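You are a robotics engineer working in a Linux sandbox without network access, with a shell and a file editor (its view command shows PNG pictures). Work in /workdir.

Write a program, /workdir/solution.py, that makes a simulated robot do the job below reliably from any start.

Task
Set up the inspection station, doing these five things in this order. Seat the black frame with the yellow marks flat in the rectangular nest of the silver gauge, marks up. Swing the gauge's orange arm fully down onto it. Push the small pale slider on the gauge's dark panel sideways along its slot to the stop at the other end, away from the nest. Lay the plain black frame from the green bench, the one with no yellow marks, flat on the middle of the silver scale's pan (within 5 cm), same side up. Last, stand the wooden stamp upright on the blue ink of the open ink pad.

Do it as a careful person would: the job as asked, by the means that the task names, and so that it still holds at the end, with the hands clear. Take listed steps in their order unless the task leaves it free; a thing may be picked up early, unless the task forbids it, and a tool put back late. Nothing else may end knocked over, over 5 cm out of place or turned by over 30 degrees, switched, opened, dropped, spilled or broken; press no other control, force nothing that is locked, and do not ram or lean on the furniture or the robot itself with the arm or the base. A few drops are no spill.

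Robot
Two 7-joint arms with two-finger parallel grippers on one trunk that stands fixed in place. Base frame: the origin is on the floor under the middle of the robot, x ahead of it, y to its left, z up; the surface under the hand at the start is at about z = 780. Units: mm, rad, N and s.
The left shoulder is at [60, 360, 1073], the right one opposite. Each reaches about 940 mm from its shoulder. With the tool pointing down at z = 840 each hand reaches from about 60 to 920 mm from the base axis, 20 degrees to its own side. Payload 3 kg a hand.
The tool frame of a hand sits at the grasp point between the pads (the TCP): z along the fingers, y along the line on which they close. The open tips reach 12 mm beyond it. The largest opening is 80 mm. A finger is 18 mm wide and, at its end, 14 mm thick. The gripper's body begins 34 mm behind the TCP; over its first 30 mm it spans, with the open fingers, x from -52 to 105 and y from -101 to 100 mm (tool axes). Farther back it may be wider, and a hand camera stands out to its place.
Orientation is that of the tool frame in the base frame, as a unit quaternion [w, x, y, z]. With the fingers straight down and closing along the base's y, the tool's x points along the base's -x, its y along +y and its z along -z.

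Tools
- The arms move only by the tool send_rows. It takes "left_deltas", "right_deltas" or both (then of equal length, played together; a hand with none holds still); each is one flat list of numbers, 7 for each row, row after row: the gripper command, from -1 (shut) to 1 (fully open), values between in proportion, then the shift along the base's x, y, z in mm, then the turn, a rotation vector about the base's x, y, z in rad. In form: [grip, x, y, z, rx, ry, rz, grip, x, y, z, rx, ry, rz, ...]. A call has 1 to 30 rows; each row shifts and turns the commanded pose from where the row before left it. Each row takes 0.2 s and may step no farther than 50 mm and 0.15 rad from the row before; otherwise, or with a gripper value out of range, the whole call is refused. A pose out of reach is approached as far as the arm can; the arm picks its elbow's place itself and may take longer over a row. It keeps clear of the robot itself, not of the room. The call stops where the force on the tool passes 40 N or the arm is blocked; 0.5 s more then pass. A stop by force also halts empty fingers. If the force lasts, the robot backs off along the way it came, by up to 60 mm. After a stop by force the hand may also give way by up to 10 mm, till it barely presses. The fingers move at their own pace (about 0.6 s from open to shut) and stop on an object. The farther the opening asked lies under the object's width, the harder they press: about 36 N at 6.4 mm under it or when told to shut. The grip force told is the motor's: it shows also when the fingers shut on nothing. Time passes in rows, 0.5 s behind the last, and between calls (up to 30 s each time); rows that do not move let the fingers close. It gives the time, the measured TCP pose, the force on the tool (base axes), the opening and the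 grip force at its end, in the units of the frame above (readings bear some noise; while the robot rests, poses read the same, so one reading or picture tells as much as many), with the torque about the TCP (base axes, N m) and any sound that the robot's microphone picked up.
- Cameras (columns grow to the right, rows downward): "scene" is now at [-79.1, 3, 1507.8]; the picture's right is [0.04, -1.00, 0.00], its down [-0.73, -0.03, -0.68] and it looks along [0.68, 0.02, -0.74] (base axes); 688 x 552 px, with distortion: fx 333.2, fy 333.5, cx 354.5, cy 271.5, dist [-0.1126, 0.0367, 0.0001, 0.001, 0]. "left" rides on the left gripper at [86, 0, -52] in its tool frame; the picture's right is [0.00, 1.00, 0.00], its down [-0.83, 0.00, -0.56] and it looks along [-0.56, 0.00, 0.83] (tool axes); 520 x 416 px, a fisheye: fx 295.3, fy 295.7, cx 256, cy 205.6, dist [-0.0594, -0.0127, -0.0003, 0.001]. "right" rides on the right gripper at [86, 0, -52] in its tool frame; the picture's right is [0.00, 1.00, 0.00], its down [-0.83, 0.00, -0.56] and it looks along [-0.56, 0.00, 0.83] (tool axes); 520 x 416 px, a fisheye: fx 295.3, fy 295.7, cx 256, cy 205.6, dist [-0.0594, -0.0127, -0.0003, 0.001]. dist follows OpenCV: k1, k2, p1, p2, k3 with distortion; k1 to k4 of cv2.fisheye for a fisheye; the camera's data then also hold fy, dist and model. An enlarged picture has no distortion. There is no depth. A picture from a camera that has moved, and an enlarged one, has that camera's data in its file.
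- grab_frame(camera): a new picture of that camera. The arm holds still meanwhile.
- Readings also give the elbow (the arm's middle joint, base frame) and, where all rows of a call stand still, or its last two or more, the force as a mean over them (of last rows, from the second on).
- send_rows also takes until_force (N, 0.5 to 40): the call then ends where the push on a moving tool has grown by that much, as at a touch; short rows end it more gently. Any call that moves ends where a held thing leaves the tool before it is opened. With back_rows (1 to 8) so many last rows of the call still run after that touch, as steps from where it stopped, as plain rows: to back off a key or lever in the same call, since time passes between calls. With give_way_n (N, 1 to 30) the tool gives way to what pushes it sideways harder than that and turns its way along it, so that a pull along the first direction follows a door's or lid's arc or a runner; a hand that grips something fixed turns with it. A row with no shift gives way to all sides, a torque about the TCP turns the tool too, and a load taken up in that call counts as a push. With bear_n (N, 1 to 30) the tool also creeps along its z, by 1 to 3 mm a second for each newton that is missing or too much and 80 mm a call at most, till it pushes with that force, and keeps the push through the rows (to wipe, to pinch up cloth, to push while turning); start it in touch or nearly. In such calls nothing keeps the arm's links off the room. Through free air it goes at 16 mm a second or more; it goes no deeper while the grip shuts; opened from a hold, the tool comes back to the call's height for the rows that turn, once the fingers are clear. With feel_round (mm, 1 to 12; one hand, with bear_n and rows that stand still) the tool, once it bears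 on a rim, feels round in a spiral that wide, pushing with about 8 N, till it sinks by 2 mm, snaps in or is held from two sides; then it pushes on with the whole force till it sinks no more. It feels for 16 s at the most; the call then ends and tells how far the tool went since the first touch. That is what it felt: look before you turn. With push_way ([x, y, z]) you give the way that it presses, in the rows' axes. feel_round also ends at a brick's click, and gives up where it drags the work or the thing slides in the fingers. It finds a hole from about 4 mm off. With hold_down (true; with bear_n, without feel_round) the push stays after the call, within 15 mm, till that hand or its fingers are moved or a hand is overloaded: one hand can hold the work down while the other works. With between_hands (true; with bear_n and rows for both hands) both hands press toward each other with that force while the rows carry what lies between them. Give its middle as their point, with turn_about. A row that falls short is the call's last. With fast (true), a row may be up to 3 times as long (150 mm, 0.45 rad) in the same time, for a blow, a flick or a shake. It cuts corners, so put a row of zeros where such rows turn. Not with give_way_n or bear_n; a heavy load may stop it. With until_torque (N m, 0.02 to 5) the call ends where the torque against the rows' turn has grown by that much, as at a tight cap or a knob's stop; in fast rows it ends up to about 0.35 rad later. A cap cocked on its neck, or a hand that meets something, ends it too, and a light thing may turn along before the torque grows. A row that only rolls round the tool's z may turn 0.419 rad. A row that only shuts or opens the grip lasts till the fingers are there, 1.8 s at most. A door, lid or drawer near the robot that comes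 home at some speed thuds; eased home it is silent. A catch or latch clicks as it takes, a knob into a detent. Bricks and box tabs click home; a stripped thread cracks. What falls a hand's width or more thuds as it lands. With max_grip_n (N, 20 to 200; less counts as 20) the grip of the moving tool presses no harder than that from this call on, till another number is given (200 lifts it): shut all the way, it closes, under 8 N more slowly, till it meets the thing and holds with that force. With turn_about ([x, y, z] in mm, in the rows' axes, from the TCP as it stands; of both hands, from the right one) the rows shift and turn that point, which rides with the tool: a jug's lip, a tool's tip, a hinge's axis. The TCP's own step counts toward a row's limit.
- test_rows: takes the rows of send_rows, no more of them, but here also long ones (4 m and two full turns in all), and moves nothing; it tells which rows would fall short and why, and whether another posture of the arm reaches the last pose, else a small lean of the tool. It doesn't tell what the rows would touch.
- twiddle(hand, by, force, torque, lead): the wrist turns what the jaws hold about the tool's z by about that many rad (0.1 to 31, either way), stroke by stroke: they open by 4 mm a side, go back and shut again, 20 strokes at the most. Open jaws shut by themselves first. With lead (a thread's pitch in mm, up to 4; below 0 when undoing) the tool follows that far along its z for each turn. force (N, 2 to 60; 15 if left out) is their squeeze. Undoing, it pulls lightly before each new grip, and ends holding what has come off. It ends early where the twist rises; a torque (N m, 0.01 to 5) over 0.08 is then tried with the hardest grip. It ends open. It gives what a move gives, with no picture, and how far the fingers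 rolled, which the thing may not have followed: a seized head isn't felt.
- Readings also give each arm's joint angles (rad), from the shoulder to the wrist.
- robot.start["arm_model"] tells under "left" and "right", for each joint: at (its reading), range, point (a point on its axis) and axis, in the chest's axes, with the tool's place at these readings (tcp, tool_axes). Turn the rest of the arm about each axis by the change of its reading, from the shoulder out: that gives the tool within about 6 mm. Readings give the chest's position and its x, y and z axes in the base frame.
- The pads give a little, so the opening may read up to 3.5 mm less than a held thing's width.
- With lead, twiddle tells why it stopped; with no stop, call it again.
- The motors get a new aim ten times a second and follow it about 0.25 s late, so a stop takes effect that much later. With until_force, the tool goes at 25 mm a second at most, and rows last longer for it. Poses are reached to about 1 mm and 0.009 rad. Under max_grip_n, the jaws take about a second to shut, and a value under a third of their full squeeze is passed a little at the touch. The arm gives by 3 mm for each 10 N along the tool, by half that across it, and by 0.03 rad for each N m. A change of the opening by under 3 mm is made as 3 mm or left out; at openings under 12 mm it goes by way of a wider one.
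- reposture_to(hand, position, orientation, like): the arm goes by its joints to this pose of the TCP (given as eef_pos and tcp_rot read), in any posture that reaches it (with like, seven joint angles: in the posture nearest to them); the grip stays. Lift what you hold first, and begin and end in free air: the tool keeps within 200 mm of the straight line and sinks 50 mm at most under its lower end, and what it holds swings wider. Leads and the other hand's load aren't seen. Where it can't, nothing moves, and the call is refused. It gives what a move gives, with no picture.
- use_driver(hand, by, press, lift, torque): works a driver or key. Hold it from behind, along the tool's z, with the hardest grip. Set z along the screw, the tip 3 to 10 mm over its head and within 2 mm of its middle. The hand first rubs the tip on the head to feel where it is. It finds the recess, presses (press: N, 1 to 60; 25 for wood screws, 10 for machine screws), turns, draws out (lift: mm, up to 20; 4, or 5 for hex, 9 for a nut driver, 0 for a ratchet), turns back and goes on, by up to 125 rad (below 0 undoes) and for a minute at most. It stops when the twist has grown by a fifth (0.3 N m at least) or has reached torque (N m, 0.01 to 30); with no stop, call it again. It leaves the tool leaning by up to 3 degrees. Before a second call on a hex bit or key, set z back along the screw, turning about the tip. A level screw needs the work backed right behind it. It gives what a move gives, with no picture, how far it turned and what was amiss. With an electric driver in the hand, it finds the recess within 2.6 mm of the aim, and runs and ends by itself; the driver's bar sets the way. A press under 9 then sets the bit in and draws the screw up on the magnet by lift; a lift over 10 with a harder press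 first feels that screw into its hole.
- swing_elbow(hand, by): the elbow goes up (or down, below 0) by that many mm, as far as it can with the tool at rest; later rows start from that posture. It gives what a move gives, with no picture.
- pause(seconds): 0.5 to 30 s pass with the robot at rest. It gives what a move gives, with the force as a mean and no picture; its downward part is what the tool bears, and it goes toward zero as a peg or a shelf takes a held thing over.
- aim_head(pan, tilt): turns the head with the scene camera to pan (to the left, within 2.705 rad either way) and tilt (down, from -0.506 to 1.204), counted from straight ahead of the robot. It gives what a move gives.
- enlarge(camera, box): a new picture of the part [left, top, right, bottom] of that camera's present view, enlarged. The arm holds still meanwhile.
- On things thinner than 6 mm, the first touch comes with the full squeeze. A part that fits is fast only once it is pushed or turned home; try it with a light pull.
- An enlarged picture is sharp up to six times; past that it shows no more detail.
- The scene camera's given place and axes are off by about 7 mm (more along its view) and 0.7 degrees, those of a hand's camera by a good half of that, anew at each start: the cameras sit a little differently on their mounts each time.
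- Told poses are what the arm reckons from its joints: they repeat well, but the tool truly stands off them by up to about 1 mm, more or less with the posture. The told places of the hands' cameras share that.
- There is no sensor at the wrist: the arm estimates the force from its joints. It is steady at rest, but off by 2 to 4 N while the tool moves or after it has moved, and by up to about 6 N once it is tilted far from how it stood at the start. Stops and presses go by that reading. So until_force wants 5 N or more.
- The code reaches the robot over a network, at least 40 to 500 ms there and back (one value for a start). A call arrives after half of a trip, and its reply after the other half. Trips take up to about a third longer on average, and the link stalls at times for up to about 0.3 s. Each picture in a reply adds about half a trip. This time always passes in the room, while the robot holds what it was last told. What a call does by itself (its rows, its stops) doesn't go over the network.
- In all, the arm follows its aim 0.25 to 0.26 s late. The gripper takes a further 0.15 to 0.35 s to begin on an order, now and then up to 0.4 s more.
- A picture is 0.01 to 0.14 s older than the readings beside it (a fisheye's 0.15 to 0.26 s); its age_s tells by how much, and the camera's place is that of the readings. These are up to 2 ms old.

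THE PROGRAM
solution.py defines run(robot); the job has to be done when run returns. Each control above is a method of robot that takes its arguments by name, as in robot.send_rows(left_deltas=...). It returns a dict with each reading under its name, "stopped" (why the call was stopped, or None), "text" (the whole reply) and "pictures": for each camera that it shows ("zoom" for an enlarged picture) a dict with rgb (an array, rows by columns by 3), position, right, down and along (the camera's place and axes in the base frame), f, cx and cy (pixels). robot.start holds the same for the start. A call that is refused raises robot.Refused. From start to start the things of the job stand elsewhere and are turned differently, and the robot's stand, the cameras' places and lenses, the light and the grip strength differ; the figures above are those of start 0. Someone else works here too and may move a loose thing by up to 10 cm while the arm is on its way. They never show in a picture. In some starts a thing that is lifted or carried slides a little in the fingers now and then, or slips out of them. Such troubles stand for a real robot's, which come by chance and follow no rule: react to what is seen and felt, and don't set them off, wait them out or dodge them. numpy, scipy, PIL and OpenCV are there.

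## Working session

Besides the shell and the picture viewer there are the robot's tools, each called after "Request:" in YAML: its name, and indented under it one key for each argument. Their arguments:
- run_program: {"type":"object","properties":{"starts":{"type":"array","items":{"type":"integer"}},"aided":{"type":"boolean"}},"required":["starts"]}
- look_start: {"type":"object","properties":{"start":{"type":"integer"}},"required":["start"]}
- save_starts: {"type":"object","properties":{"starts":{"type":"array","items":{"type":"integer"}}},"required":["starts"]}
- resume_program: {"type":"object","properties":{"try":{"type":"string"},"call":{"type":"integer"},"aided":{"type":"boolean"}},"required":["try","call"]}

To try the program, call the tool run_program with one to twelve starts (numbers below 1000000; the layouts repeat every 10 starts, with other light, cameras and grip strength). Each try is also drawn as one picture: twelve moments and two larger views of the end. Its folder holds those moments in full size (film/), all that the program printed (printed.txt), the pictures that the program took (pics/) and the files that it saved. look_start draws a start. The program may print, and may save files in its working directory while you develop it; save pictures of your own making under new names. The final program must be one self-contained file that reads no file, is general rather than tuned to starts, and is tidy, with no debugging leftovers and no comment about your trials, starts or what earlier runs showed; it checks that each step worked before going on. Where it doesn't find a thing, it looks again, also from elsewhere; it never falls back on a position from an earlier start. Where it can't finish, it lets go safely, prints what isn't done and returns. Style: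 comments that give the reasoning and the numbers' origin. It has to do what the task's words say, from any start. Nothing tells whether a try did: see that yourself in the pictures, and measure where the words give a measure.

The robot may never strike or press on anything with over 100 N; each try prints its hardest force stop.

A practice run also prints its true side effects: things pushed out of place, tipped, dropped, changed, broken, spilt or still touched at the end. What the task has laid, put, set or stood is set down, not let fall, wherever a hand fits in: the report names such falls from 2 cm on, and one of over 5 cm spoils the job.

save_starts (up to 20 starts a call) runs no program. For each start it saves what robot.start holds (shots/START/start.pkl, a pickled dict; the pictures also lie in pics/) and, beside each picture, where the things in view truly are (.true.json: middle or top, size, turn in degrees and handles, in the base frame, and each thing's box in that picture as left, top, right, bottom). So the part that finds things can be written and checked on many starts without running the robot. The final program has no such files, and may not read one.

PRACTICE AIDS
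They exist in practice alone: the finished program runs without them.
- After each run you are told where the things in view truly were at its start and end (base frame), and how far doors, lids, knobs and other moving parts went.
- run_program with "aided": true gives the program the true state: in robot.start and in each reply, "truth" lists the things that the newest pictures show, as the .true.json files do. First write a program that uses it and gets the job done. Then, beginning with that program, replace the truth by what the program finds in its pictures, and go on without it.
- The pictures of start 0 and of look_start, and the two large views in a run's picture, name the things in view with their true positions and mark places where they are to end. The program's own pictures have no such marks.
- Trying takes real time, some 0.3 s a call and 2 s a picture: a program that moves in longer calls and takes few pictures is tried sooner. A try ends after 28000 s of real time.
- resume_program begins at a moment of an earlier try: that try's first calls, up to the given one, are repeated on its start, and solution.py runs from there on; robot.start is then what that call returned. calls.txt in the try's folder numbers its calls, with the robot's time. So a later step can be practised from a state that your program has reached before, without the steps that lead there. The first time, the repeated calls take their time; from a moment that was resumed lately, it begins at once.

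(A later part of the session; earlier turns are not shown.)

```bash
cd /workdir && ls && wc -l src/*.py && cat src/0_head.py src/a_vision.py
```

```text
pics
runs
shots
solution.py
src
start0
w
   15 src/0_head.py
  362 src/a_vision.py
  126 src/b_things.py
  174 src/c_arm.py
  239 src/d_eyes.py
  385 src/e_job.py
 1301 total
"""Sets up the inspection station.

Each thing is known as a small model of coloured boxes and balls. It is found by
matching the model's colours to the bench, and measured by fitting the model's
outline to the edges in a hand camera's picture. Each of the five steps is a round
of "look, and act if it is not done", repeated till the look shows it done.
"""
from collections import Counter, namedtuple
from functools import lru_cache
from itertools import islice, product

import cv2
import numpy as np
from scipy.spatial.transform import Rotation

X, Y, Z = np.eye(3)


# ---------------------------------------------------------------- geometry

def turn(axis, degrees):
    return Rotation.from_rotvec(np.radians(degrees) * np.asarray(axis, float)).as_matrix()


def wrap(degrees, period=360.0):
    return (degrees + period / 2) % period - period / 2


def unit(v):
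    return v / (np.linalg.norm(v, axis=-1, keepdims=True) + 1e-12)


class Pose:
    """A rigid placement: point p, axes R (columns)."""

    def __init__(self, p=(0, 0, 0), R=np.eye(3)):
        self.p, self.R = np.array(p, float), np.array(R, float)

    def __matmul__(self, other):
        return Pose(self(other.p), self.R @ other.R)

    def __call__(self, points):
        return np.asarray(points, float) @ self.R.T + self.p

    def inv(self):
        return Pose(-self.R.T @ self.p, self.R.T)

    def shifted(self, by):
        return Pose(self.p + by, self.R)

    def nudged(self, d):
        """Moved in its own axes by d = (shift in mm, turn in degrees)."""
        return self @ Pose(d[:3], Rotation.from_rotvec(np.radians(d[3:])).as_matrix())

    @property
    def yaw(self):
        return float(np.degrees(np.arctan2(self.R[1, 0], self.R[0, 0])))

    @property
    def tilt(self):
        return float(np.degrees(np.arccos(np.clip(self.R[2, 2], -1, 1))))


def lying(x, y, z, yaw):
    return Pose((x, y, z), turn(Z, yaw))


# ---------------------------------------------------------------- pictures

# What a part of a model looks like. Where two kinds meet, the later one in this
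# list gives the mix of R, G, B in which it is the brighter side of the edge.
OPEN, PALE, DARK, WHITE, INK, WOOD, YELLOW, ORANGE, HIDDEN = range(9)
EDGE_MIX = np.array([[0, 0, 0], [1, 0, 0], [-.2, -.5, -.3], [.4, .4, .2], [-.3, -.7, 1], [1, 0, -1],
                     [.6, .4, -1], [1, -.8, -.2], [0, 0, 0]], np.float32)


def ramp(value, zero, one):
    return np.clip((value - zero) / (one - zero), 0, 1)


class View:
    """A picture and the camera that took it."""

    def __init__(self, picture, mount=np.zeros(6)):
        self.lens = picture
        self.rgb = cv2.GaussianBlur(np.asarray(picture["rgb"], np.float32), (0, 0), 0.7)
        axes = np.column_stack([picture["right"], picture["down"], picture["along"]])
        self.told = Pose(picture["position"], Rotation.from_matrix(axes).as_matrix())
        self.camera = self.told.nudged(mount)
        self.screens = []  # (model, pose) of what is known to block the view
        self._looks = None

    def pixels(self, points, camera=None):
        """Base points to (column, row); NaN where the lens cannot see them."""
        x, y, z = np.moveaxis((camera or self.camera).inv()(points), -1, 0)
        lens, k = self.lens, self.lens.get("dist")
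        r = np.hypot(x, y) + 1e-9
        angle = np.arctan2(r, z)
        if lens.get("model") == "fisheye":
            out = angle * (1 + k[0] * angle**2 + k[1] * angle**4 + k[2] * angle**6 + k[3] * angle**8)
        else:
            out = np.tan(np.minimum(angle, 1.3))
            if k is not None:
                out = out * (1 + k[0] * out**2 + k[1] * out**4 + k[4] * out**6)
        out = np.where(angle < 1.02, out, np.nan) / r  # the fisheye's picture circle ends near 60 degrees
        return np.stack([lens["cx"] + lens["f"] * out * x, lens["cy"] + lens.get("fy", lens["f"]) * out * y], -1)

    def shows(self, points, margin=2):
        """Which points lie in the picture, and behind none of its screens."""
        px = self.pixels(points)
        size = np.array(self.rgb.shape[1::-1])
        seen = np.all((px > margin) & (px < size - 1 - margin), axis=-1)
        for model, pose in self.screens:
            local = pose.inv()
            seen[seen] = model.cast(local(self.camera.p), local(points[seen]))[1] > 1
        return seen

    @staticmethod
    def sample(image, px):
        px = np.nan_to_num(px, nan=-9).astype(np.float32)
        return cv2.remap(image, px[..., 0], px[..., 1], cv2.INTER_LINEAR, borderMode=cv2.BORDER_REPLICATE)

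    def looks(self, kind):
        """How much each pixel looks like a kind, 0 to 1.

        Colours are judged by ratios and brightness against the green bench,
        since exposure and colour cast differ between cameras.
        """
        if self._looks is None:
            r, g, b = np.moveaxis(self.rgb + 4, -1, 0)
            top, low = np.maximum(np.maximum(r, g), b), np.minimum(np.minimum(r, g), b)
            green = ramp((g - r) / g, .14, .3) * ramp(b / g, 1.2, 1.08)
            bench = (green > .9) & (g > 40)
            level = top / (np.median(g[bench]) if bench.mean() > .02 else 110)
            grey = ramp((top - low) / top, .3, .18)
            warm = ramp((r - b) / r, .2, .35) * ramp(level, .35, .6)
            yellow = warm * ramp((r - b) / r, .5, .62) * ramp(g / r, .66, .74)
            self._looks = {
                OPEN: green * ramp(level, .35, .55),
                PALE: grey * (1 - green) * ramp(level, .65, .95),
                # Glossy black plastic turns grey where it mirrors a lamp.
                DARK: np.maximum(ramp(level, .62, .38), .7 * grey * (1 - green) * ramp(level, 1.1, .75)),
                WHITE: grey * ramp(level, 1.0, 1.4),
                INK: ramp((b - g) / b, .12, .28) * ramp(level, .35, .6),
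                WOOD: warm * ramp(g / r, .52, .6) * ramp(g / r, .95, .88) * ramp((r - b) / r, .85, .72),
                YELLOW: yellow,
                ORANGE: warm * ramp(g / r, .68, .58),
            }
        return self._looks[kind].astype(np.float32)


# ---------------------------------------------------------------- models

class Model:
    """A thing in its own axes, z up from its foot, made of boxes
    (kind, x0, x1, y0, y1, z0, z1) and balls (kind, x, y, z, radius)."""

    def __init__(self, boxes, balls=(), spacing=4.0):
        boxes, balls = np.array(boxes, float), np.array(balls, float).reshape(-1, 5)
        self.kind = np.concatenate([boxes[:, 0], balls[:, 0]]).astype(int)
        self.centres, self.radii = balls[:, 1:4], balls[:, 4]
        self.low, self.high = boxes[:, 1::2], boxes[:, 2::2]
        points, tangents = [], []
        for low, high in zip(self.low, self.high):
            for axis in range(3):
                count = int((high[axis] - low[axis]) / spacing)
                others = [a for a in range(3) if a != axis]
                for ends in ((low, low), (low, high), (high, low), (high, high)):
                    edge = np.empty((count, 3))
                    edge[:, axis] = np.linspace(low[axis], high[axis], count + 2)[1:-1]
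                    for other, end in zip(others, ends):
                        edge[:, other] = end[other]
                    points.append(edge)
                    tangents.append(np.tile(np.eye(3)[axis], (count, 1)))
        self.points, self.tangents = np.concatenate(points), np.concatenate(tangents)
        corners = [np.where(corner, self.high, self.low) for corner in np.ndindex(2, 2, 2)]
        spokes = unit(np.array([spoke for spoke in np.ndindex(3, 3, 3) if spoke != (1, 1, 1)]) - 1.0)
        rounds = [centre + radius * spokes for centre, radius in zip(self.centres, self.radii)]
        self.skin = np.vstack([self.points[::2], *corners, *rounds])

    def gap(self, pose, points):
        """Least distance from the model's boxes, at a pose, to some points."""
        local = pose.inv()(points)[:, None]
        return float(np.linalg.norm(np.maximum(np.maximum(self.low - local, local - self.high), 0), axis=-1).min())

    def cast(self, eye, points):
        """Kind of the first part on each ray from the eye through a point, and
        how far along it is met (1 at the point itself, inf for a miss)."""
        rays = points - eye + 1e-9
        rate = (1 / rays).astype(np.float32).T[:, None, :]
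        a = (self.low - eye).astype(np.float32).T[:, :, None] * rate
        b = (self.high - eye).astype(np.float32).T[:, :, None] * rate
        enter, leave = np.minimum(a, b).max(0), np.maximum(a, b).min(0)
        enter[enter > leave] = np.inf
        length, to_centre = np.linalg.norm(rays, axis=1), self.centres - eye
        nearest = to_centre @ rays.T / length
        chord = nearest**2 + (self.radii**2 - np.sum(to_centre**2, axis=1))[:, None]
        enter = np.vstack([enter, np.where(chord > 0, (nearest - np.sqrt(np.abs(chord))) / length, np.inf)])
        enter[enter < 0] = np.inf
        depth = enter.min(0)
        return np.where(np.isfinite(depth), self.kind[enter.argmin(0)], OPEN), depth

    def outline(self, pose, view):
        """Edge points at which the view should show two kinds meeting.

        Gives the points (own axes), the picture's direction across each edge
        toward its marked side, and that side's kind.
        """
        eye = pose.inv()(view.camera.p)
        points, tangents = [self.points], [self.tangents]
        angles = np.linspace(0, 2 * np.pi, 40, endpoint=False)[:, None]
        for centre, radius in zip(self.centres, self.radii):
            toward, sine = unit(eye - centre), min(radius / np.linalg.norm(eye - centre), 1)
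            side = unit(np.cross(toward, X + .3 * Y))
            spokes = np.cos(angles) * side + np.sin(angles) * np.cross(toward, side)
            points.append(centre + radius * (sine * toward + np.sqrt(1 - sine**2) * spokes))
            tangents.append(np.cross(toward, spokes))
        points, tangents = np.concatenate(points), np.concatenate(tangents)
        seen = view.shows(pose(points), margin=4)
        points, tangents = points[seen], tangents[seen]
        distance = np.linalg.norm(points - eye, axis=1, keepdims=True)
        across = unit(np.cross(points - eye, tangents)) * distance / view.lens["f"]  # one pixel
        (a, depth_a), (b, depth_b) = self.cast(eye, points + .2 * across), self.cast(eye, points - .2 * across)
        keep = (a != b) & (np.maximum(a, b) != HIDDEN) & (np.minimum(depth_a, depth_b) > 1 - 3 / distance[:, 0])
        points, tangents, across, a, b = (v[keep] for v in (points, tangents, across, a, b))
        # Slivers under two pixels wide blur into their neighbours.
        keep = (self.cast(eye, points + 2 * across)[0] == a) & (self.cast(eye, points - 2 * across)[0] == b)
        points, tangents, across, a, b = (v[keep] for v in (points, tangents, across, a, b))
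        px = view.pixels(pose(points))
        along = unit(view.pixels(pose(points + .1 * tangents)) - px)
        normal = along[:, ::-1] * [1, -1]
        toward_a = np.sum((view.pixels(pose(points + across)) - px) * normal, axis=1) > 0
        normal *= np.where(toward_a == (a > b), 1, -1)[:, None]
        keep = np.isfinite(normal[:, 0])
        return points[keep], normal[keep], np.maximum(a, b)[keep]


def find_edges(view, px, normal, kind, reach):
    """Offset along each normal, within reach pixels, of the step into the kind; NaN for none."""
    if not len(px):
        return np.zeros(0)
    steps = np.arange(-reach - 2.5, reach + 2.6, .5)
    colours = view.sample(view.rgb, px[:, None] + steps[:, None] * normal[:, None])
    profile = np.einsum("nsc,nc->ns", colours, EDGE_MIX[kind])
    slope = profile[:, 6:-2] - profile[:, 2:-6]
    steps = steps[4:-4]
    peak = (slope[:, 1:-1] >= slope[:, :-2]) & (slope[:, 1:-1] > slope[:, 2:])
    # The root keeps a strong foreign edge from outweighing a near, weaker one.
    merit = np.sqrt(np.maximum(slope[:, 1:-1], 0)) * peak * (1 - .5 * (steps[1:-1] / reach)**2)
    best, rows = merit.argmax(1) + 1, np.arange(len(px))
    before, top, after = (slope[rows, best + i] for i in (-1, 0, 1))
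    offset = steps[best] + .25 * (before - after) / np.minimum(before - 2 * top + after, -1e-6)
    # Blur lets the brighter side bleed into the darker, by most of a pixel at full contrast.
    behind, ahead = (colours[rows, best + i].mean(1) + 1 for i in (0, 8))
    offset += .9 * (ahead - behind) / (ahead + behind)
    return np.where((merit.max(1) > 0) & (top > 8), offset, np.nan)  # 8 grey levels: clear of the grain


FLAT = np.array([50, 50, .01, .01, .01, 20])  # leeway (mm, degrees) of a thing that lies on a known level
FREE = np.array([50, 50, 20, 10, 10, 20])
ROUGH = np.array([50, 50, 10, .01, .01, 20])  # takes up the error of an uncalibrated camera as well
MOUNT = np.array([4, 4, 4, .4, .4, .4])  # how far a hand camera sits off its told place
EXACT = np.full(6, 1e-3)


def fit(model, pose, views, leeway=FLAT, reaches=(10, 6, 4, 3, 2.5), about=None, mount_leeway=EXACT):
    """Moves a model till its outline lies on the edges in the views.

    The leeway counts in the base's axes, or in those of the pose `about`.
    Gives the pose, the share of the outline that found an edge within 1.5
    pixels, and a correction of the camera's mount (if that is left free).
    """
    about = about or Pose(pose.p)

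    def moved(s):
        return about.nudged(s[:6]) @ about.inv() @ pose

    state, sigma = np.zeros(12), np.concatenate([leeway, mount_leeway])
    free = np.flatnonzero(sigma > .02)
    cameras = [view.camera for view in views]
    # Nearer than 280 mm a pixel is finer than the models, so more of them count as one.
    zoom = max(1, 280 / min(np.linalg.norm(camera.p - pose.p) for camera in cameras))
    share = 0.0
    for reach in reaches:
        now, matches, total = moved(state), [], 0
        for view, camera in zip(views, cameras):
            view.camera = camera.nudged(state[6:])
            points, normal, kind = model.outline(now, view)
            px = view.pixels(now(points))
            offset = find_edges(view, px, normal, kind, reach * zoom)
            view.camera = camera
            ok = np.isfinite(offset)
            total += len(ok)
            matches.append((view, points[ok], normal[ok], px[ok] + offset[ok, None] * normal[ok]))
        if sum(len(match[1]) for match in matches) < 12:
            return pose, 0.0, np.zeros(6)

        def misses(s):
            placed = moved(s)
            return np.nan_to_num(np.concatenate([
                np.sum((view.pixels(placed(points), view.camera.nudged(s[6:])) - target) * normal, axis=1) / zoom
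                for view, points, normal, target in matches]), nan=reach)

        miss = misses(state)
        slope = np.column_stack([np.clip(misses(state + .01 * np.eye(12)[i]) - miss, -.5, .5) / .01 for i in free])
        step = np.zeros(len(free))
        for scale in np.geomspace(reach / 2, reach / 5, 6):
            # Neighbouring points err alike, so about ten of them count as one measurement.
            weight = .1 / (1 + ((miss + slope @ step) / scale)**2)**2
            system = slope.T @ (slope * weight[:, None]) + np.diag(sigma[free]**-2)
            step = -np.linalg.solve(system, slope.T @ (weight * miss) + state[free] / sigma[free]**2)
        state[free] += step
        share = np.sum(np.abs(miss + slope @ step) < 1.5) / total
    return moved(state), float(share), state[6:]


def fit_propped(model, pose, views):
    """(share, pose) of a thing near a pose that may have any of its sides up on something, 15 or 30 mm high."""
    skin, starts = pose(model.skin), [pose]
    middle = skin.mean(0)
    for bearing, rise in product(range(0, 360, 90), (15, 30)):
        side = turn(Z, pose.yaw + bearing) @ X
        tipped = Pose(middle, turn(np.cross(side, Z), np.degrees(rise / np.ptp(skin @ side)))) @ Pose(-middle) @ pose
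        starts.append(tipped.shifted((skin[:, 2].min() - tipped(model.skin)[:, 2].min()) * Z))
    pose, share, _ = max((fit(model, start, views, FREE) for start in starts), key=lambda found: found[1])
    return share, pose


def level_grid(x0, x1, y0, y1, z, cell):
    xs, ys = np.arange(x0, x1 + cell / 2, cell), np.arange(y0, y1 + cell / 2, cell)
    return np.stack([*np.meshgrid(xs, ys, indexing="ij"), np.full((len(xs), len(ys)), float(z))], -1)


def match(model, rest, view, area, foot, yaws, cell, parallax=True):
    """Slides and turns a model, in the attitude `rest`, over an area (x0, x1, y0, y1) at the height `foot`.

    Each colour patch scores by how much more it looks like its kind than its
    surroundings do. Gives the best score (0 to 1) and yaw at each place, and the places.
    """
    level = foot + np.median(model.high[:, 2]) * .7
    half = cell * np.ceil(np.linalg.norm(rest(model.skin)[:, :2], axis=1).max() / cell + 8)
    x0, x1, y0, y1 = area
    ground = level_grid(x0 - half, x1 + half, y0 - half, y1 + half, level, cell)
    px, seen = view.pixels(ground), view.shows(ground)
    kinds = [kind for kind in np.unique(model.kind) if kind not in (WHITE, HIDDEN)]
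    looks = {kind: np.where(seen, view.sample(view.looks(kind), px), np.float32(.3)) for kind in kinds}
    middle = np.array([(x0 + x1) / 2, (y0 + y1) / 2, 0])
    patch = level_grid(-half, half, -half, half, level, cell) + middle
    eye = view.camera.p if parallax else middle + 1e4 * Z
    scores = []
    for yaw in yaws:
        local = (lying(*middle[:2], foot, yaw) @ rest).inv()
        drawn = model.cast(local(eye), local(patch.reshape(-1, 3)))[0].reshape(patch.shape[:2])
        score, total = 0, 1e-9
        for kind in kinds:
            inside = drawn == kind
            around = (cv2.dilate(inside.astype(np.uint8), np.ones((9, 9))) > 0) & ~inside & (drawn != HIDDEN)
            template = inside / (inside.sum() + 1) - around / (around.sum() + 1)
            weight = np.sqrt(inside.sum())
            score = score + weight * cv2.matchTemplate(looks[kind], template.astype(np.float32), cv2.TM_CCORR)
            total += weight
        scores.append(score / total)
    scores, rim = np.array(scores), len(patch) // 2
    places = ground[rim:rim + scores.shape[1], rim:rim + scores.shape[2], :2]
    return scores.max(0), np.asarray(yaws)[scores.argmax(0)], places


def agreement(model, pose, view, kind):
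    """How much the view looks like a kind where the model shows that kind; NaN if that is out of sight."""
    boxes = model.kind[:len(model.low)] == kind
    steps = np.stack(np.meshgrid(*[np.linspace(.2, .8, 6)] * 2, [.99]), -1).reshape(-1, 1, 3)
    points = (model.low[boxes] + steps * (model.high - model.low)[boxes]).reshape(-1, 3)
    points = pose(points[model.cast(pose.inv()(view.camera.p), points)[0] == kind])
    points = points[view.shows(points)]
    if len(points) < 6:
        return np.nan
    return float(view.sample(view.looks(kind), view.pixels(points)[None]).mean())
```

```bash
cd /workdir && cat src/b_things.py src/c_arm.py
```

```text
# ---------------------------------------------------------------- the things
# All sizes are in mm, measured in calibrated close-up pictures.

BENCH = 780.0
WORK_AREA = (170, 960, -800, 800)  # the part of the bench that the hands can get at

# A frame is 190 x 150 x 36 with its lugs; the thin back wall is at -y, the front bar at +y.
FRAME_BOXES = [
    (DARK, -81.5, 95, -75, -72.5, 0, 36),  # back wall
    (DARK, -68, 81.5, -75, 3, 0, 3.4),  # floor
    (DARK, -68, 81.5, 3, 12.4, 0, 21.5),  # cross beam
    (DARK, -33.8, 42.8, 12.4, 19.4, 13.7, 15.7),  # its ledge
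    (DARK, -68, 81.5, 60.7, 74.7, 0, 17.2),  # front bar
    (DARK, -81.5, -68, -75, 75, 0, 24), (DARK, 81.5, 95, -75, 75, 0, 24),  # side rails
    (DARK, -81.5, -79, -75, -56.7, 24, 36), (DARK, 92.5, 95, -75, -56.7, 24, 36),  # their raised ends
    (DARK, -81.5, -79, 25.6, 75, 24, 33), (DARK, 92.5, 95, 25.6, 75, 24, 33),
    (DARK, -95, -81.5, 50.4, 65, 3, 24.3), (DARK, -89, -81.5, -59.5, -44.5, 10, 19.3),  # lugs
]
MARK_BOXES = [(YELLOW, 26.6, 53.1, -24.1, -5.8, 3.4, 3.5), (YELLOW, -51.3, 47.1, 62.8, 71.8, 17.2, 17.3)]

# The gauge's origin is on the bench under the middle of the nest; x points to the hinge.
NEST_FLOOR, FENCE_TOP = 12.0, 26.0
PIVOT = np.array([140, -7, 67.0])
SLIDER = np.array([-25, -154.3, 57.7])  # middle of its top when at the nest's end of the slot
SLIDER_TRAVEL = 18.0
GAUGE_BOXES = [
    (PALE, -104.7, 183.8, -206.9, 126.4, 11.5, NEST_FLOOR),  # plate; its sides mirror the bench
    (PALE, -92, -78, -112, 112, 12, FENCE_TOP), (PALE, 78, 92, -112, 112, 12, FENCE_TOP),
    (PALE, -92, 92, -112, -98, 12, FENCE_TOP), (PALE, -92, 92, 98, 112, 12, FENCE_TOP),
    (DARK, -59.6, 78, -203.2, -123.8, 12, 47.8),  # panel
    (HIDDEN, -35, -15, -181, -146, 47.8, 60),  # slider, anywhere in its slot
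    (HIDDEN, 116, 164, -30, 16, 12, 85),  # hinge posts
]
GAUGE_BLOCK = Model([(HIDDEN, -105, 184, -206, 128, 0, 45)], spacing=50)
# The slider from the middle of its top: the lit top, the dimmer sides and a patch of panel with no rim.
SLIDER_MODEL = Model([(WHITE, -7.4, 7.4, -6.4, 6.4, -.2, 0), (PALE, -7.4, 7.4, -6.4, 6.4, -9.9, -.2),
                      (DARK, -25, 25, -30, 30, -10.3, -9.9), (HIDDEN, -40, 40, -45, 45, -11.3, -10.3)], spacing=1.5)
# The gauge's arm, lying down, from its pivot: bar, probe pin, hinge and knob.
LEVER_MODEL = Model([(ORANGE, -160, 0, -10.7, 10.7, -5, 5), (HIDDEN, -77, -67, -5, 5, -38, -5), (HIDDEN, -12, 24, -24, 24, -20, 18)],
                    [(HIDDEN, -145, 0, 30, 17)])

PAN = np.array([18, 0, 18.0])  # middle of the pan; the display takes the scale's near end
INK_TOP = 14.0
BALL = np.array([0, 0, 62.5])  # middle of the ball that tops the stamp's handle
# A stamp that has tipped over rests on that ball and on the long or the short side of its block.
ON_LONG_SIDE, ON_SHORT_SIDE = Pose((0, 39, 16), turn(X, 90)), Pose((-37, 0, 34.4), turn(Y, 107.6))
STAMP_RESTS = [Pose(), ON_LONG_SIDE, ON_SHORT_SIDE]


class Thing:
    """What is known of a thing: its model, how to search for it and where it was last seen."""

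    def __init__(self, name, model, cell, yaws):
        self.name, self.model, self.cell, self.yaws = name, model, cell, yaws
        self.rests = [Pose()]  # the attitudes in which it may be found
        self.pose = None
        self.not_at = []  # places where a close look did not find it
        self.doubted_at = np.zeros(3)  # where the look before a pick last failed

    def rest_like(self, pose):
        return max(self.rests, key=lambda rest: rest.R[2] @ pose.R[2])


def make_things():
    facing = np.arange(-40, 41, 5)  # gauge and scale face the robot
    stamp = Model([(WOOD, -30.4, 30.4, -15, 15, 3.2, 16.2), (HIDDEN, -29, 29, -13.5, 13.5, 0, 3.2)],  # the rubber takes ink
                  [(WOOD, 0, 0, z, radius) for z, radius in ((62.5, 15.5), (52, 12.5), (42, 9.5), (32, 7.5), (22, 8))], 2)
    # Only the ink: the pad's dark rim merges with its lid and its shadow.
    pad = Model([(INK, -49.4, 49.4, -30.7, 30.7, INK_TOP - .1, INK_TOP)], spacing=3)
    return (Thing("gauge", Model(GAUGE_BOXES), 5, facing),
            Thing("scale", Model([(PALE, -144, 144, -114, 114, 16.7, 18)]), 5, facing),
            Thing("marked frame", Model(FRAME_BOXES + MARK_BOXES), 3.5, np.arange(0, 360, 7.5)),
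            Thing("plain frame", Model(FRAME_BOXES), 3.5, np.arange(0, 360, 7.5)),
            Thing("stamp", stamp, 1.8, np.arange(0, 360, 10)),
            Thing("ink pad", pad, 2.2, np.arange(0, 180, 7.5)))


MARKS = Model(FRAME_BOXES + MARK_BOXES)
HAND = Model([(HIDDEN, -52, 52, -101, 101, -150, -34), (HIDDEN, 52, 105, -35, 35, -150, -34)], spacing=50)  # body, camera


def gripper_model(width):
    """What the hand's camera sees of the gripper, in tool axes: the body's rim, the fingertips and their shanks."""
    half = width / 2
    boxes = [(HIDDEN, -52, 40, -101, 101, -64, -34)]
    for side in (1, -1):
        for x, inner, outer, z0, z1 in ((10, 0, 15, -10, 12), (12, 6, 22, -22, -8), (12, 8, 28, -34, -20)):
            boxes.append((HIDDEN, -x, x, *sorted([side * (half + inner), side * (half + outer)]), z0, z1))
    return Model(boxes, spacing=50)


def marks_fit(thing, pose, view):
    """Whether a frame seen at a pose is the right one of the two."""
    if "frame" not in thing.name:
        return True
    marks = agreement(MARKS, pose, view, YELLOW)
    return marks > .25 if "marked" in thing.name else marks < .1


def search(thing, view, area=WORK_AREA, foot=BENCH):
    """The best sighting of a thing in an area as (score, pose); (0, None) if there is none.

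    The score is the match of the colours times the share of the outline found.
    """
    model, slack, sightings = thing.model, 10 * thing.cell, [(0.0, None)]
    for rest in thing.rests:
        scores, _, places = match(model, rest, view, area, foot, thing.yaws[::2], 1.6 * thing.cell, parallax=False)
        for place in thing.not_at:
            scores[np.linalg.norm(places - place, axis=-1) < 2.5 * slack] = 0
        for _ in range(3):
            peak = np.unravel_index(scores.argmax(), scores.shape)
            if scores[peak] < .15:
                break
            scores[np.linalg.norm(places - places[peak], axis=-1) < 2.5 * slack] = 0
            fine, yaw, place = match(model, rest, view, around(places[peak], slack), foot, thing.yaws, thing.cell)
            best = np.unravel_index(fine.argmax(), fine.shape)
            pose, share, _ = fit(model, lying(*place[best], foot, yaw[best]) @ rest, [view], ROUGH, (6, 4, 2.5, 2.5))
            if marks_fit(thing, pose, view):
                sightings.append((float(fine[best]) * share, pose))
    return max(sightings, key=lambda sighting: sighting[0])


def around(point, by):
    return point[0] - by, point[0] + by, point[1] - by, point[1] + by


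# ---------------------------------------------------------------- the arms

DOWN = np.diag([-1.0, 1, -1])  # fingers down, closing along y, camera on the robot's side
CAMERA, CAMERA_SLANT = np.array([86, 0, -52.0]), 34.2  # its place in tool axes; its angle to the fingers
WRIST = (0, 0, -207)  # where the forearm ends, in tool axes

# Steps in mm per row of 0.2 s. A collision at NEAR ends at about 55 N, so BRISK is kept for free air.
BRISK, NEAR, SLOW = 40.0, 20.0, 8.0
CRUISE = BENCH + 190  # the empty hand, even tilted, passes above the stamp and the gauge's panel
TURNING_RING = (380, 560)  # from the shoulder: a held frame swings clear of the robot and of the gauge


class Trouble(Exception):
    """An attempt went wrong; the message says how."""


class Lost(Trouble):
    """A thing is nowhere to be seen."""


def hand_axes(yaw, pitch=0, roll=0):
    """Pitch above 0 points the fingers away from the camera's side."""
    return turn(Z, yaw) @ turn(Y, -pitch) @ turn(X, roll) @ DOWN


class Arm:
    def __init__(self, robot, side):
        self.robot, self.side, self.reading = robot, side, robot.start
        self.outward = 1 if side == "left" else -1
        self.shoulder = np.add(robot.start["chest position"], robot.start["arm_model"][side]["point"][1])
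        self.other_shoulder = self.shoulder * (1, -1, 1)
        self.wrist_middle = -45 * self.outward  # the last joint turns 164 degrees either way from here
        self.opening, self.slipped = 80.0, False
        self.failures = []  # tool poses that it did not get to
        self.mount, self.calibrated = np.zeros(6), False
        # High and to its own side: out of the other arm's way, and overlooking its half of the bench.
        self.rest = self.from_polar([440, 20 * self.outward, BENCH + 420, 0, -24, 0])

    @property
    def tool(self):
        w, x, y, z = self.reading[self.side + "_tcp_rot"]
        return Pose(self.reading[self.side + "_eef_pos"], Rotation.from_quat([x, y, z, w]).as_matrix())

    @property
    def width(self):
        return self.reading[self.side + "_width"]

    def polar(self, pose):
        """Radius, bearing and height about the shoulder; the hand's twist from that bearing, pitch and roll.

        Moving evenly in these keeps the hand off the robot and the wrist off its stops.
        """
        x, y, _ = pose.p - self.shoulder
        bearing = np.degrees(np.arctan2(y, x))
        yaw, dip, roll = Rotation.from_matrix(pose.R @ DOWN).as_euler("ZYX", degrees=True)
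        twist = wrap(yaw - bearing - self.wrist_middle) + self.wrist_middle
        return np.array([np.hypot(x, y), bearing, pose.p[2], twist, -dip, roll])

    def from_polar(self, polar):
        radius, bearing, z, twist, pitch, roll = polar
        x, y, _ = self.shoulder + turn(Z, bearing) @ (radius * X)
        return Pose((x, y, z), hand_axes(bearing + twist, pitch, roll))

    def slack(self, pose):
        """About how many mm a pose lies inside the arm's range (limits as test_rows reports them)."""
        wrist, across = pose(WRIST) - self.shoulder, pose(WRIST) - self.other_shoulder
        twist, pitch = self.polar(pose)[3:5]
        twist_left = 156 - abs(twist - self.wrist_middle) - max(-pitch - 30, 0)
        return min(np.hypot(*wrist[:2]) - 290, 795 - np.linalg.norm(wrist), np.hypot(*across[:2]) - 280, 3 * twist_left, wrist[0] - 30)

    def strain(self, pose):
        """What speaks against working at a pose: little reach to spare, a twisted or leaning hand, earlier failures."""
        if pose.tilt < 98 or abs(pose.R[2, 1]) > .35:  # fingers nearly level, or one 20 degrees under the other
            return np.inf
        twist, pitch = self.polar(pose)[3:5]
        slack = min(self.slack(pose), self.slack(pose.shifted(80 * Z)))
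        if slack < -30:  # up to here test_rows may still allow it
            return np.inf
        failed = sum(50 if np.trace(pose.R.T @ other.R) > 2.9 else 15  # within 18 degrees, or only near it
                     for other in self.failures if np.linalg.norm((pose.p - other.p)[:2]) < 40)
        return max(40 - slack, 0) / 2 + 2 * max(-slack, 0) + abs(twist - self.wrist_middle) / 60 + abs(pitch) / 4 + failed

    def route(self, start, goal, height=CRUISE):
        """Waypoints: up to the height, into the turning ring, round, out again and down."""
        ends = [self.polar(start), self.polar(goal)]
        for end in ends:
            end[2] = max(end[2], height)
        turning = [np.r_[np.clip(end[0], *TURNING_RING), end[1:]] for end in ends]
        if np.linalg.norm((ends[0] - ends[1])[[1, 3]]) < 12:
            turning = []
        return [self.from_polar(polar) for polar in (ends[0], *turning, ends[1])] + [goal]

    def between(self, start, goal, step):
        """Poses from one to the next, a step apart; 5 mm count as a degree, so BRISK rows turn under 0.15 rad."""
        start = self.polar(start)
        change = self.polar(goal) - start
        way = np.linalg.norm([change[0], np.radians(change[1]) * max(start[0], start[0] + change[0]), change[2]])
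        swing = abs(change[1] + change[3]) + abs(change[4]) + abs(change[5])
        count = int(np.ceil(max(way, 5 * swing) / step - 1e-3))
        return [self.from_polar(start + share * change) for share in np.linspace(0, 1, count + 1)[1:]]

    def rows(self, waypoints, step):
        poses = [self.tool]
        for goal in waypoints:
            poses += self.between(poses[-1], goal, step)
        return [[self.opening / 40 - 1, *(b.p - a.p), *Rotation.from_matrix(b.R @ a.R.T).as_rotvec()]
                for a, b in zip(poses, poses[1:])]

    def flat(self, rows):
        return {self.side + "_deltas": [float(value) for row in rows for value in row]}

    def can_follow(self, waypoints):
        rows = next(rows for rows in (self.rows(waypoints, step) for step in (90, 130, 200, 400)) if len(rows) <= 30)
        try:
            return "every row is in reach" in self.robot.test_rows(**self.flat(rows))["text"]
        except self.robot.Refused:  # too long to be tested; move() still notices a shortfall
            return True

    def send(self, rows, **options):
        """Plays rows, then lets the arm settle; gives the reason if it was stopped."""
        rows = rows + [[self.opening / 40 - 1, 0, 0, 0, 0, 0, 0]] * 2
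        for first in range(0, len(rows), 30):
            self.reading = self.robot.send_rows(**self.flat(rows[first:first + 30]), **options)
            if self.reading["stopped"]:
                self.slipped |= "left the tool" in self.reading["stopped"]
                break
        return self.reading["stopped"]

    def move(self, waypoints, step=NEAR, tolerance=8):
        stopped = self.send(self.rows(waypoints, step))
        if stopped and self.slipped:
            raise Trouble(f"the {self.side} hand lost its hold")
        if stopped or np.linalg.norm(self.tool.p - waypoints[-1].p) > tolerance:
            self.failures.append(waypoints[-1])
            raise Trouble(f"the {self.side} arm did not arrive ({stopped or 'out of reach'})")

    def feel(self, goal, force=8, step=SLOW):
        """Creeps toward a pose; tells whether it touched something. 8 N is twice the force reading's error."""
        return bool(self.send(self.rows([goal], step), until_force=force))

    def travel(self, goal):
        """Takes the empty hand anywhere, slowly while it is low."""
        lift, *across, goal = self.route(self.tool, goal)
        if lift.p[2] > self.tool.p[2] + 1:
            self.move([lift], tolerance=25)
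        self.move(across, BRISK, tolerance=25)
        if across[-1].p[2] > goal.p[2] + 1:
            self.move([goal])

    def grip(self, opening, **options):
        self.opening, self.slipped = opening, False
        self.send([], **options)

    def viewpoint(self, point, distance, bearing=0, spin=0, lean=None):
        """A tool pose from which the camera faces a point: leaning out from the vertical the more,
        the farther that is, from a bearing off the shoulder's, and spun about the line of sight."""
        radius, own_bearing = self.polar(Pose(point, DOWN))[:2]
        if lean is None:
            lean = np.clip((radius - 330) / 12, 0, 42)
        sight = turn(Z, own_bearing + bearing) @ turn(Y, -lean)
        axes = sight @ hand_axes(spin, -CAMERA_SLANT)
        poses = (Pose(point + sight @ (away * Z) - axes @ CAMERA, axes) for away in np.arange(distance, 800, 25))
        for pose in poses:
            if self.slack(pose) > 10:
                return pose
        raise Trouble(f"the {self.side} arm cannot get a view of {np.round(point)}")

    def view(self):
        picture = self.robot.grab_frame(camera=self.side)["pictures"][self.side]
        view = View(picture, self.mount)
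        view.screens = [(gripper_model(self.width), self.tool)]
        return view
```

```bash
cd /workdir && cat src/d_eyes.py
```

```text
# ---------------------------------------------------------------- keeping track of the things

SIGHTED = .33  # search score: a thing in full view gets 0.5 or more, most look-alikes under 0.3
FITS = .65  # share of its outline that a thing in its place shows; one that slid along an edge shows about half
STRAY = 170  # how far to search round a thing's last place: a move of 100 mm and the survey's error


class Watch:
    """Knows where the things are, and looks again where it is in doubt."""

    def __init__(self, robot):
        self.robot = robot
        self.arms = [Arm(robot, "left"), Arm(robot, "right")]
        self.arm = None  # the one at work; the other rests
        self.things = self.gauge, self.scale, self.marked, self.plain, self.stamp, self.pad = make_things()
        self.loose = self.marked, self.plain, self.stamp
        self.lever_angle = 85.0  # raised, till it is measured

    def hinge(self, angle):
        return self.gauge.pose @ Pose(PIVOT, turn(Y, angle))

    def placed_models(self, but=()):
        models = [(thing.model, thing.pose) for thing in self.things if thing.pose and thing not in but]
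        return models + ([(LEVER_MODEL, self.hinge(self.lever_angle))] if self.gauge.pose else [])

    def obstacles(self, but=()):
        return np.vstack([pose(model.skin) for model, pose in self.placed_models(but)])

    def level_under(self, thing, point):
        """Height of what a thing would rest on at a point."""
        tops = (self.gauge, (78, 98), NEST_FLOOR), (self.scale, (145, 115), PAN[2]), (self.pad, (53, 35), INK_TOP)
        for base, half, top in tops if thing in self.loose else ():
            if base.pose and np.all(np.abs(base.pose.inv()(point)[:2]) < half):
                return BENCH + top
        return BENCH

    def settled(self, thing, pose):
        """The nearest pose in which a thing rests evenly on what is under it."""
        rest = thing.rest_like(pose)
        place = pose @ rest.inv()
        return lying(*place.p[:2], self.level_under(thing, place.p), place.yaw) @ rest

    def rest(self, but=None):
        for arm in sorted(self.arms, key=lambda arm: arm is not self.arm):
            if arm is not but and np.linalg.norm(arm.tool.p - arm.rest.p) > 10:
                arm.travel(arm.rest)
        self.arm = but

    def use(self, arm):
        self.rest(but=arm)
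        if not arm.calibrated:
            self.calibrate(arm)

    def use_arm_for(self, point):
        """The arm at work stays at it while the point is close enough for a good look."""
        near = self.arm and self.arm.polar(Pose(point))[0] < 730 and self.arm.slack(Pose(point, DOWN)) > 0
        self.use(self.arm if near else min(self.arms, key=lambda arm: arm.polar(Pose(point))[0]))

    def overviews(self):
        """Views of the whole bench: first from rest, then from other places."""
        self.rest()
        for pan, tilt, bearing in ((0, .85, 20), (-.5, .95, -25), (.5, .95, -55)):
            self.robot.aim_head(pan=pan, tilt=tilt)
            yield View(self.robot.grab_frame(camera="scene")["pictures"]["scene"])
            for arm in self.arms:
                self.rest(but=arm)
                arm.travel(arm.from_polar([440, bearing * arm.outward, BENCH + 420, 0, -24, 0]))
                yield arm.view()
            self.rest()

    def survey(self, things):
        """Finds things anywhere on the bench, to about 30 mm."""
        best = {thing: (0.0, None) for thing in things}
        for count, view in enumerate(self.overviews(), 1):
            own_screens = view.screens
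            for thing in things:
                # The gauge's plate would pass for the scale.
                hide_gauge = thing is self.scale and self.gauge.pose
                view.screens = own_screens + ([(GAUGE_BLOCK, self.gauge.pose)] if hide_gauge else [])
                best[thing] = max(best[thing], search(thing, view), key=lambda sighting: sighting[0])
                thing.pose = best[thing][1] if best[thing][0] > SIGHTED else None
            if count >= 3 and all(thing.pose for thing in things):  # three views cover the bench once
                return

    def calibrate(self, arm):
        """Finds how a hand camera sits on its mount, from three views of the gauge that differ in spin.

        The told place is some mm off, more than the 3 mm of play that a frame has in the nest.
        """
        views = []
        if self.gauge.pose is None:
            self.survey([self.gauge])
            self.rest(but=arm)
        if self.gauge.pose is None:
            raise Lost("the gauge is nowhere to be seen")
        for bearing, spin in ((0, 0), (20, 60), (-20, -60)):
            arm.travel(arm.viewpoint(self.gauge.pose((20, -40, NEST_FLOOR)), 340, bearing, spin))
            views.append(arm.view())
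            if self.lever_angle < 45:
                views[-1].screens += self.placed_models(but=[self.gauge])
        score, guess = search(self.gauge, views[0], around(self.gauge.pose.p, STRAY))
        if score > SIGHTED / 2:
            pose, share, mount = fit(self.gauge.model, lying(*guess.p[:2], BENCH, guess.yaw), views,
                                     reaches=(16, 10, 6, 4, 3, 2.5, 2.5), mount_leeway=MOUNT)
            if share > FITS:
                self.gauge.pose, arm.mount, arm.calibrated = pose, mount, True
                return
        self.gauge.pose = None
        raise Trouble("the gauge does not show well enough to calibrate the camera")

    def measure(self, thing, guess, view):
        """(share, pose) of a thing near a guess: resting evenly, unless it clearly does not."""
        flat, share, _ = fit(thing.model, self.settled(thing, guess), [view])
        if thing in self.loose and share < .9:
            free_share, free = fit_propped(thing.model, guess, [view])
            if free_share > share + .1:
                return free_share, free
        return share, flat

    def spot(self, thing, view):
        """Measures a thing at or round its last place; tells whether the view shows it."""
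        own_screens = view.screens
        view.screens = own_screens + self.placed_models(but=[thing])
        share, pose = self.measure(thing, thing.pose, view)
        score, guess = search(thing, view, around(thing.pose.p, STRAY), self.level_under(thing, thing.pose.p))
        if score > SIGHTED:
            new_share, new_pose = self.measure(thing, guess, view)
            if new_share > share + .05:  # a half hidden thing fits in more ways than one
                share, pose = new_share, new_pose
        found = share > FITS and marks_fit(thing, pose, view)
        view.screens = own_screens
        if found:
            thing.pose = pose
        return found

    def find(self, thing):
        """Measures a thing from close by. Failing that, from other sides; then the whole bench is searched."""
        thing.not_at = []
        for _ in range(3):
            if thing.pose is None:
                self.survey([thing])
            if thing.pose is None:
                break
            middle = thing.pose((0, 0, 15))
            self.use_arm_for(middle)
            for distance, bearing, spin in ((330, 0, 0), (420, 30, 45), (420, -30, -45)):
                self.arm.travel(self.arm.viewpoint(middle, distance, bearing, spin))
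                view = self.arm.view()
                if self.spot(thing, view):
                    thing.not_at = []
                    return view
            thing.not_at.append(thing.pose.p[:2])
            thing.pose = None
        raise Lost(f"the {thing.name} is nowhere to be seen")

    def look_across(self, thing, view):
        """Measures height and tilt, which one view leaves open by several mm, with a second view across the first."""
        arm, middle, guesses = self.arm, thing.pose((0, 0, 15)), [thing.pose]
        if arm.polar(Pose(middle))[0] > 560:
            arm.travel(arm.viewpoint(middle, 300, lean=58))
        else:  # no room for the hand on the robot's side
            arm.travel(arm.viewpoint(middle, 300, -150 * arm.outward, lean=35))
        views = [view, arm.view()]
        if self.spot(thing, views[1]):
            guesses.append(thing.pose)
        for view in views:
            view.screens = view.screens + self.placed_models(but=[thing])
        share, pose = max((fit_propped(thing.model, guess, views) for guess in guesses), key=lambda found: found[0])
        if share < FITS - .1:
            raise Trouble(f"two views of the {thing.name} do not agree")
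        # The fit errs by up to 6 mm at a corner; a frame with no more than a lug on the nest's fence stands 9 high there.
        even = fit(thing.model, self.settled(thing, pose), views)[0]
        thing.pose = even if np.linalg.norm(even(thing.model.skin) - pose(thing.model.skin), axis=1).max() < 7.5 else pose

    def locate(self, thing, base):
        """The pose of a loose thing in the axes of what it belongs on."""
        self.find(base)
        view = self.find(thing)
        for other in self.loose:  # the hand will have to keep off these
            if other is not thing and other.pose and view.shows(other.pose.p[None], margin=60)[0]:
                self.spot(other, view)
        if thing.pose.tilt > .5 or abs(thing.pose.p[2] - BENCH) > .5:
            self.look_across(thing, view)
        return base.pose.inv() @ thing.pose

    def free_spots(self, radius):
        """Places near the middle of the bench that show bare green within a radius."""
        cell = 5
        ground = level_grid(200, 720, -500, 500, BENCH, cell)
        bare = np.zeros(ground.shape[:2], bool)
        for view in islice(self.overviews(), 3):
            bare |= view.shows(ground) & (view.sample(view.looks(OPEN), view.pixels(ground)) > .5)
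        # Seen from three sides, no part of the bench stays hidden behind a frame's thin bars.
        taken = np.round((self.obstacles()[:, :2] - ground[0, 0, :2]) / cell).astype(int)
        bare[tuple(np.clip(taken, 0, np.array(bare.shape) - 1).T)] = False
        room = cell * cv2.distanceTransform(np.pad(bare, 1).astype(np.uint8), cv2.DIST_L2, 5)[1:-1, 1:-1]
        places, spots = ground[room > radius][:, :2], []
        while len(places) and len(spots) < 4:
            spots.append(places[np.linalg.norm(places - (430, 0), axis=1).argmin()])  # both hands reach round here
            places = places[np.linalg.norm(places - spots[-1], axis=1) > 120]
        return spots

    def view_gauge(self, point, distance, bearing, lean=None):
        """A view of a point on the gauge (its own axes), with the gauge measured anew in it."""
        if self.gauge.pose is None:
            self.find(self.gauge)
        self.use_arm_for(self.gauge.pose(point))
        self.arm.travel(self.arm.viewpoint(self.gauge.pose(point), distance, bearing * self.arm.outward, lean=lean))
        view = self.arm.view()
        if not self.spot(self.gauge, view):
            self.gauge.pose = None
            raise Trouble("the gauge is not where it was")
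        return view

    def read_lever(self, bearing):
        """The angle of the gauge's arm, seen from a side since it hardly shows from the front."""
        view = self.view_gauge(PIVOT + (-60, 0, 40), 360, bearing, lean=46)
        angles = np.arange(-4, 112, 2.0)
        scores = np.nan_to_num([agreement(LEVER_MODEL, self.hinge(angle), view, ORANGE) for angle in angles])
        if scores.max() < .4:
            raise Trouble("the gauge's arm does not show")
        start = self.hinge(angles[scores.argmax()])
        pose, _, _ = fit(LEVER_MODEL, start, [view], np.array([.5, .5, .5, .01, 5, .01]), (8, 5, 3, 2.5), start)
        along = self.gauge.pose.R.T @ pose.R[:, 0]
        self.lever_angle = float(np.degrees(np.arctan2(-along[2], along[0])))
        return self.lever_angle

    def read_slider(self, bearing):
        """How far the slider is from the nest's end of its slot."""
        view = self.view_gauge(SLIDER + (0, -SLIDER_TRAVEL / 2, 0), 260, bearing)
        places = [self.gauge.pose @ Pose(SLIDER - travel * Y) for travel in np.arange(-2, SLIDER_TRAVEL + 2.5)]
        scores = np.nan_to_num([agreement(SLIDER_MODEL, place, view, WHITE) for place in places])
        if scores.max() < .4:
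            raise Trouble("the slider does not show")
        start = places[scores.argmax()]
        pose, _, _ = fit(SLIDER_MODEL, start, [view], np.array([1, 3, 1, .01, .01, .01]), (5, 3, 2.5), start)
        return float(SLIDER[1] - self.gauge.pose.inv()(pose.p)[1])
```

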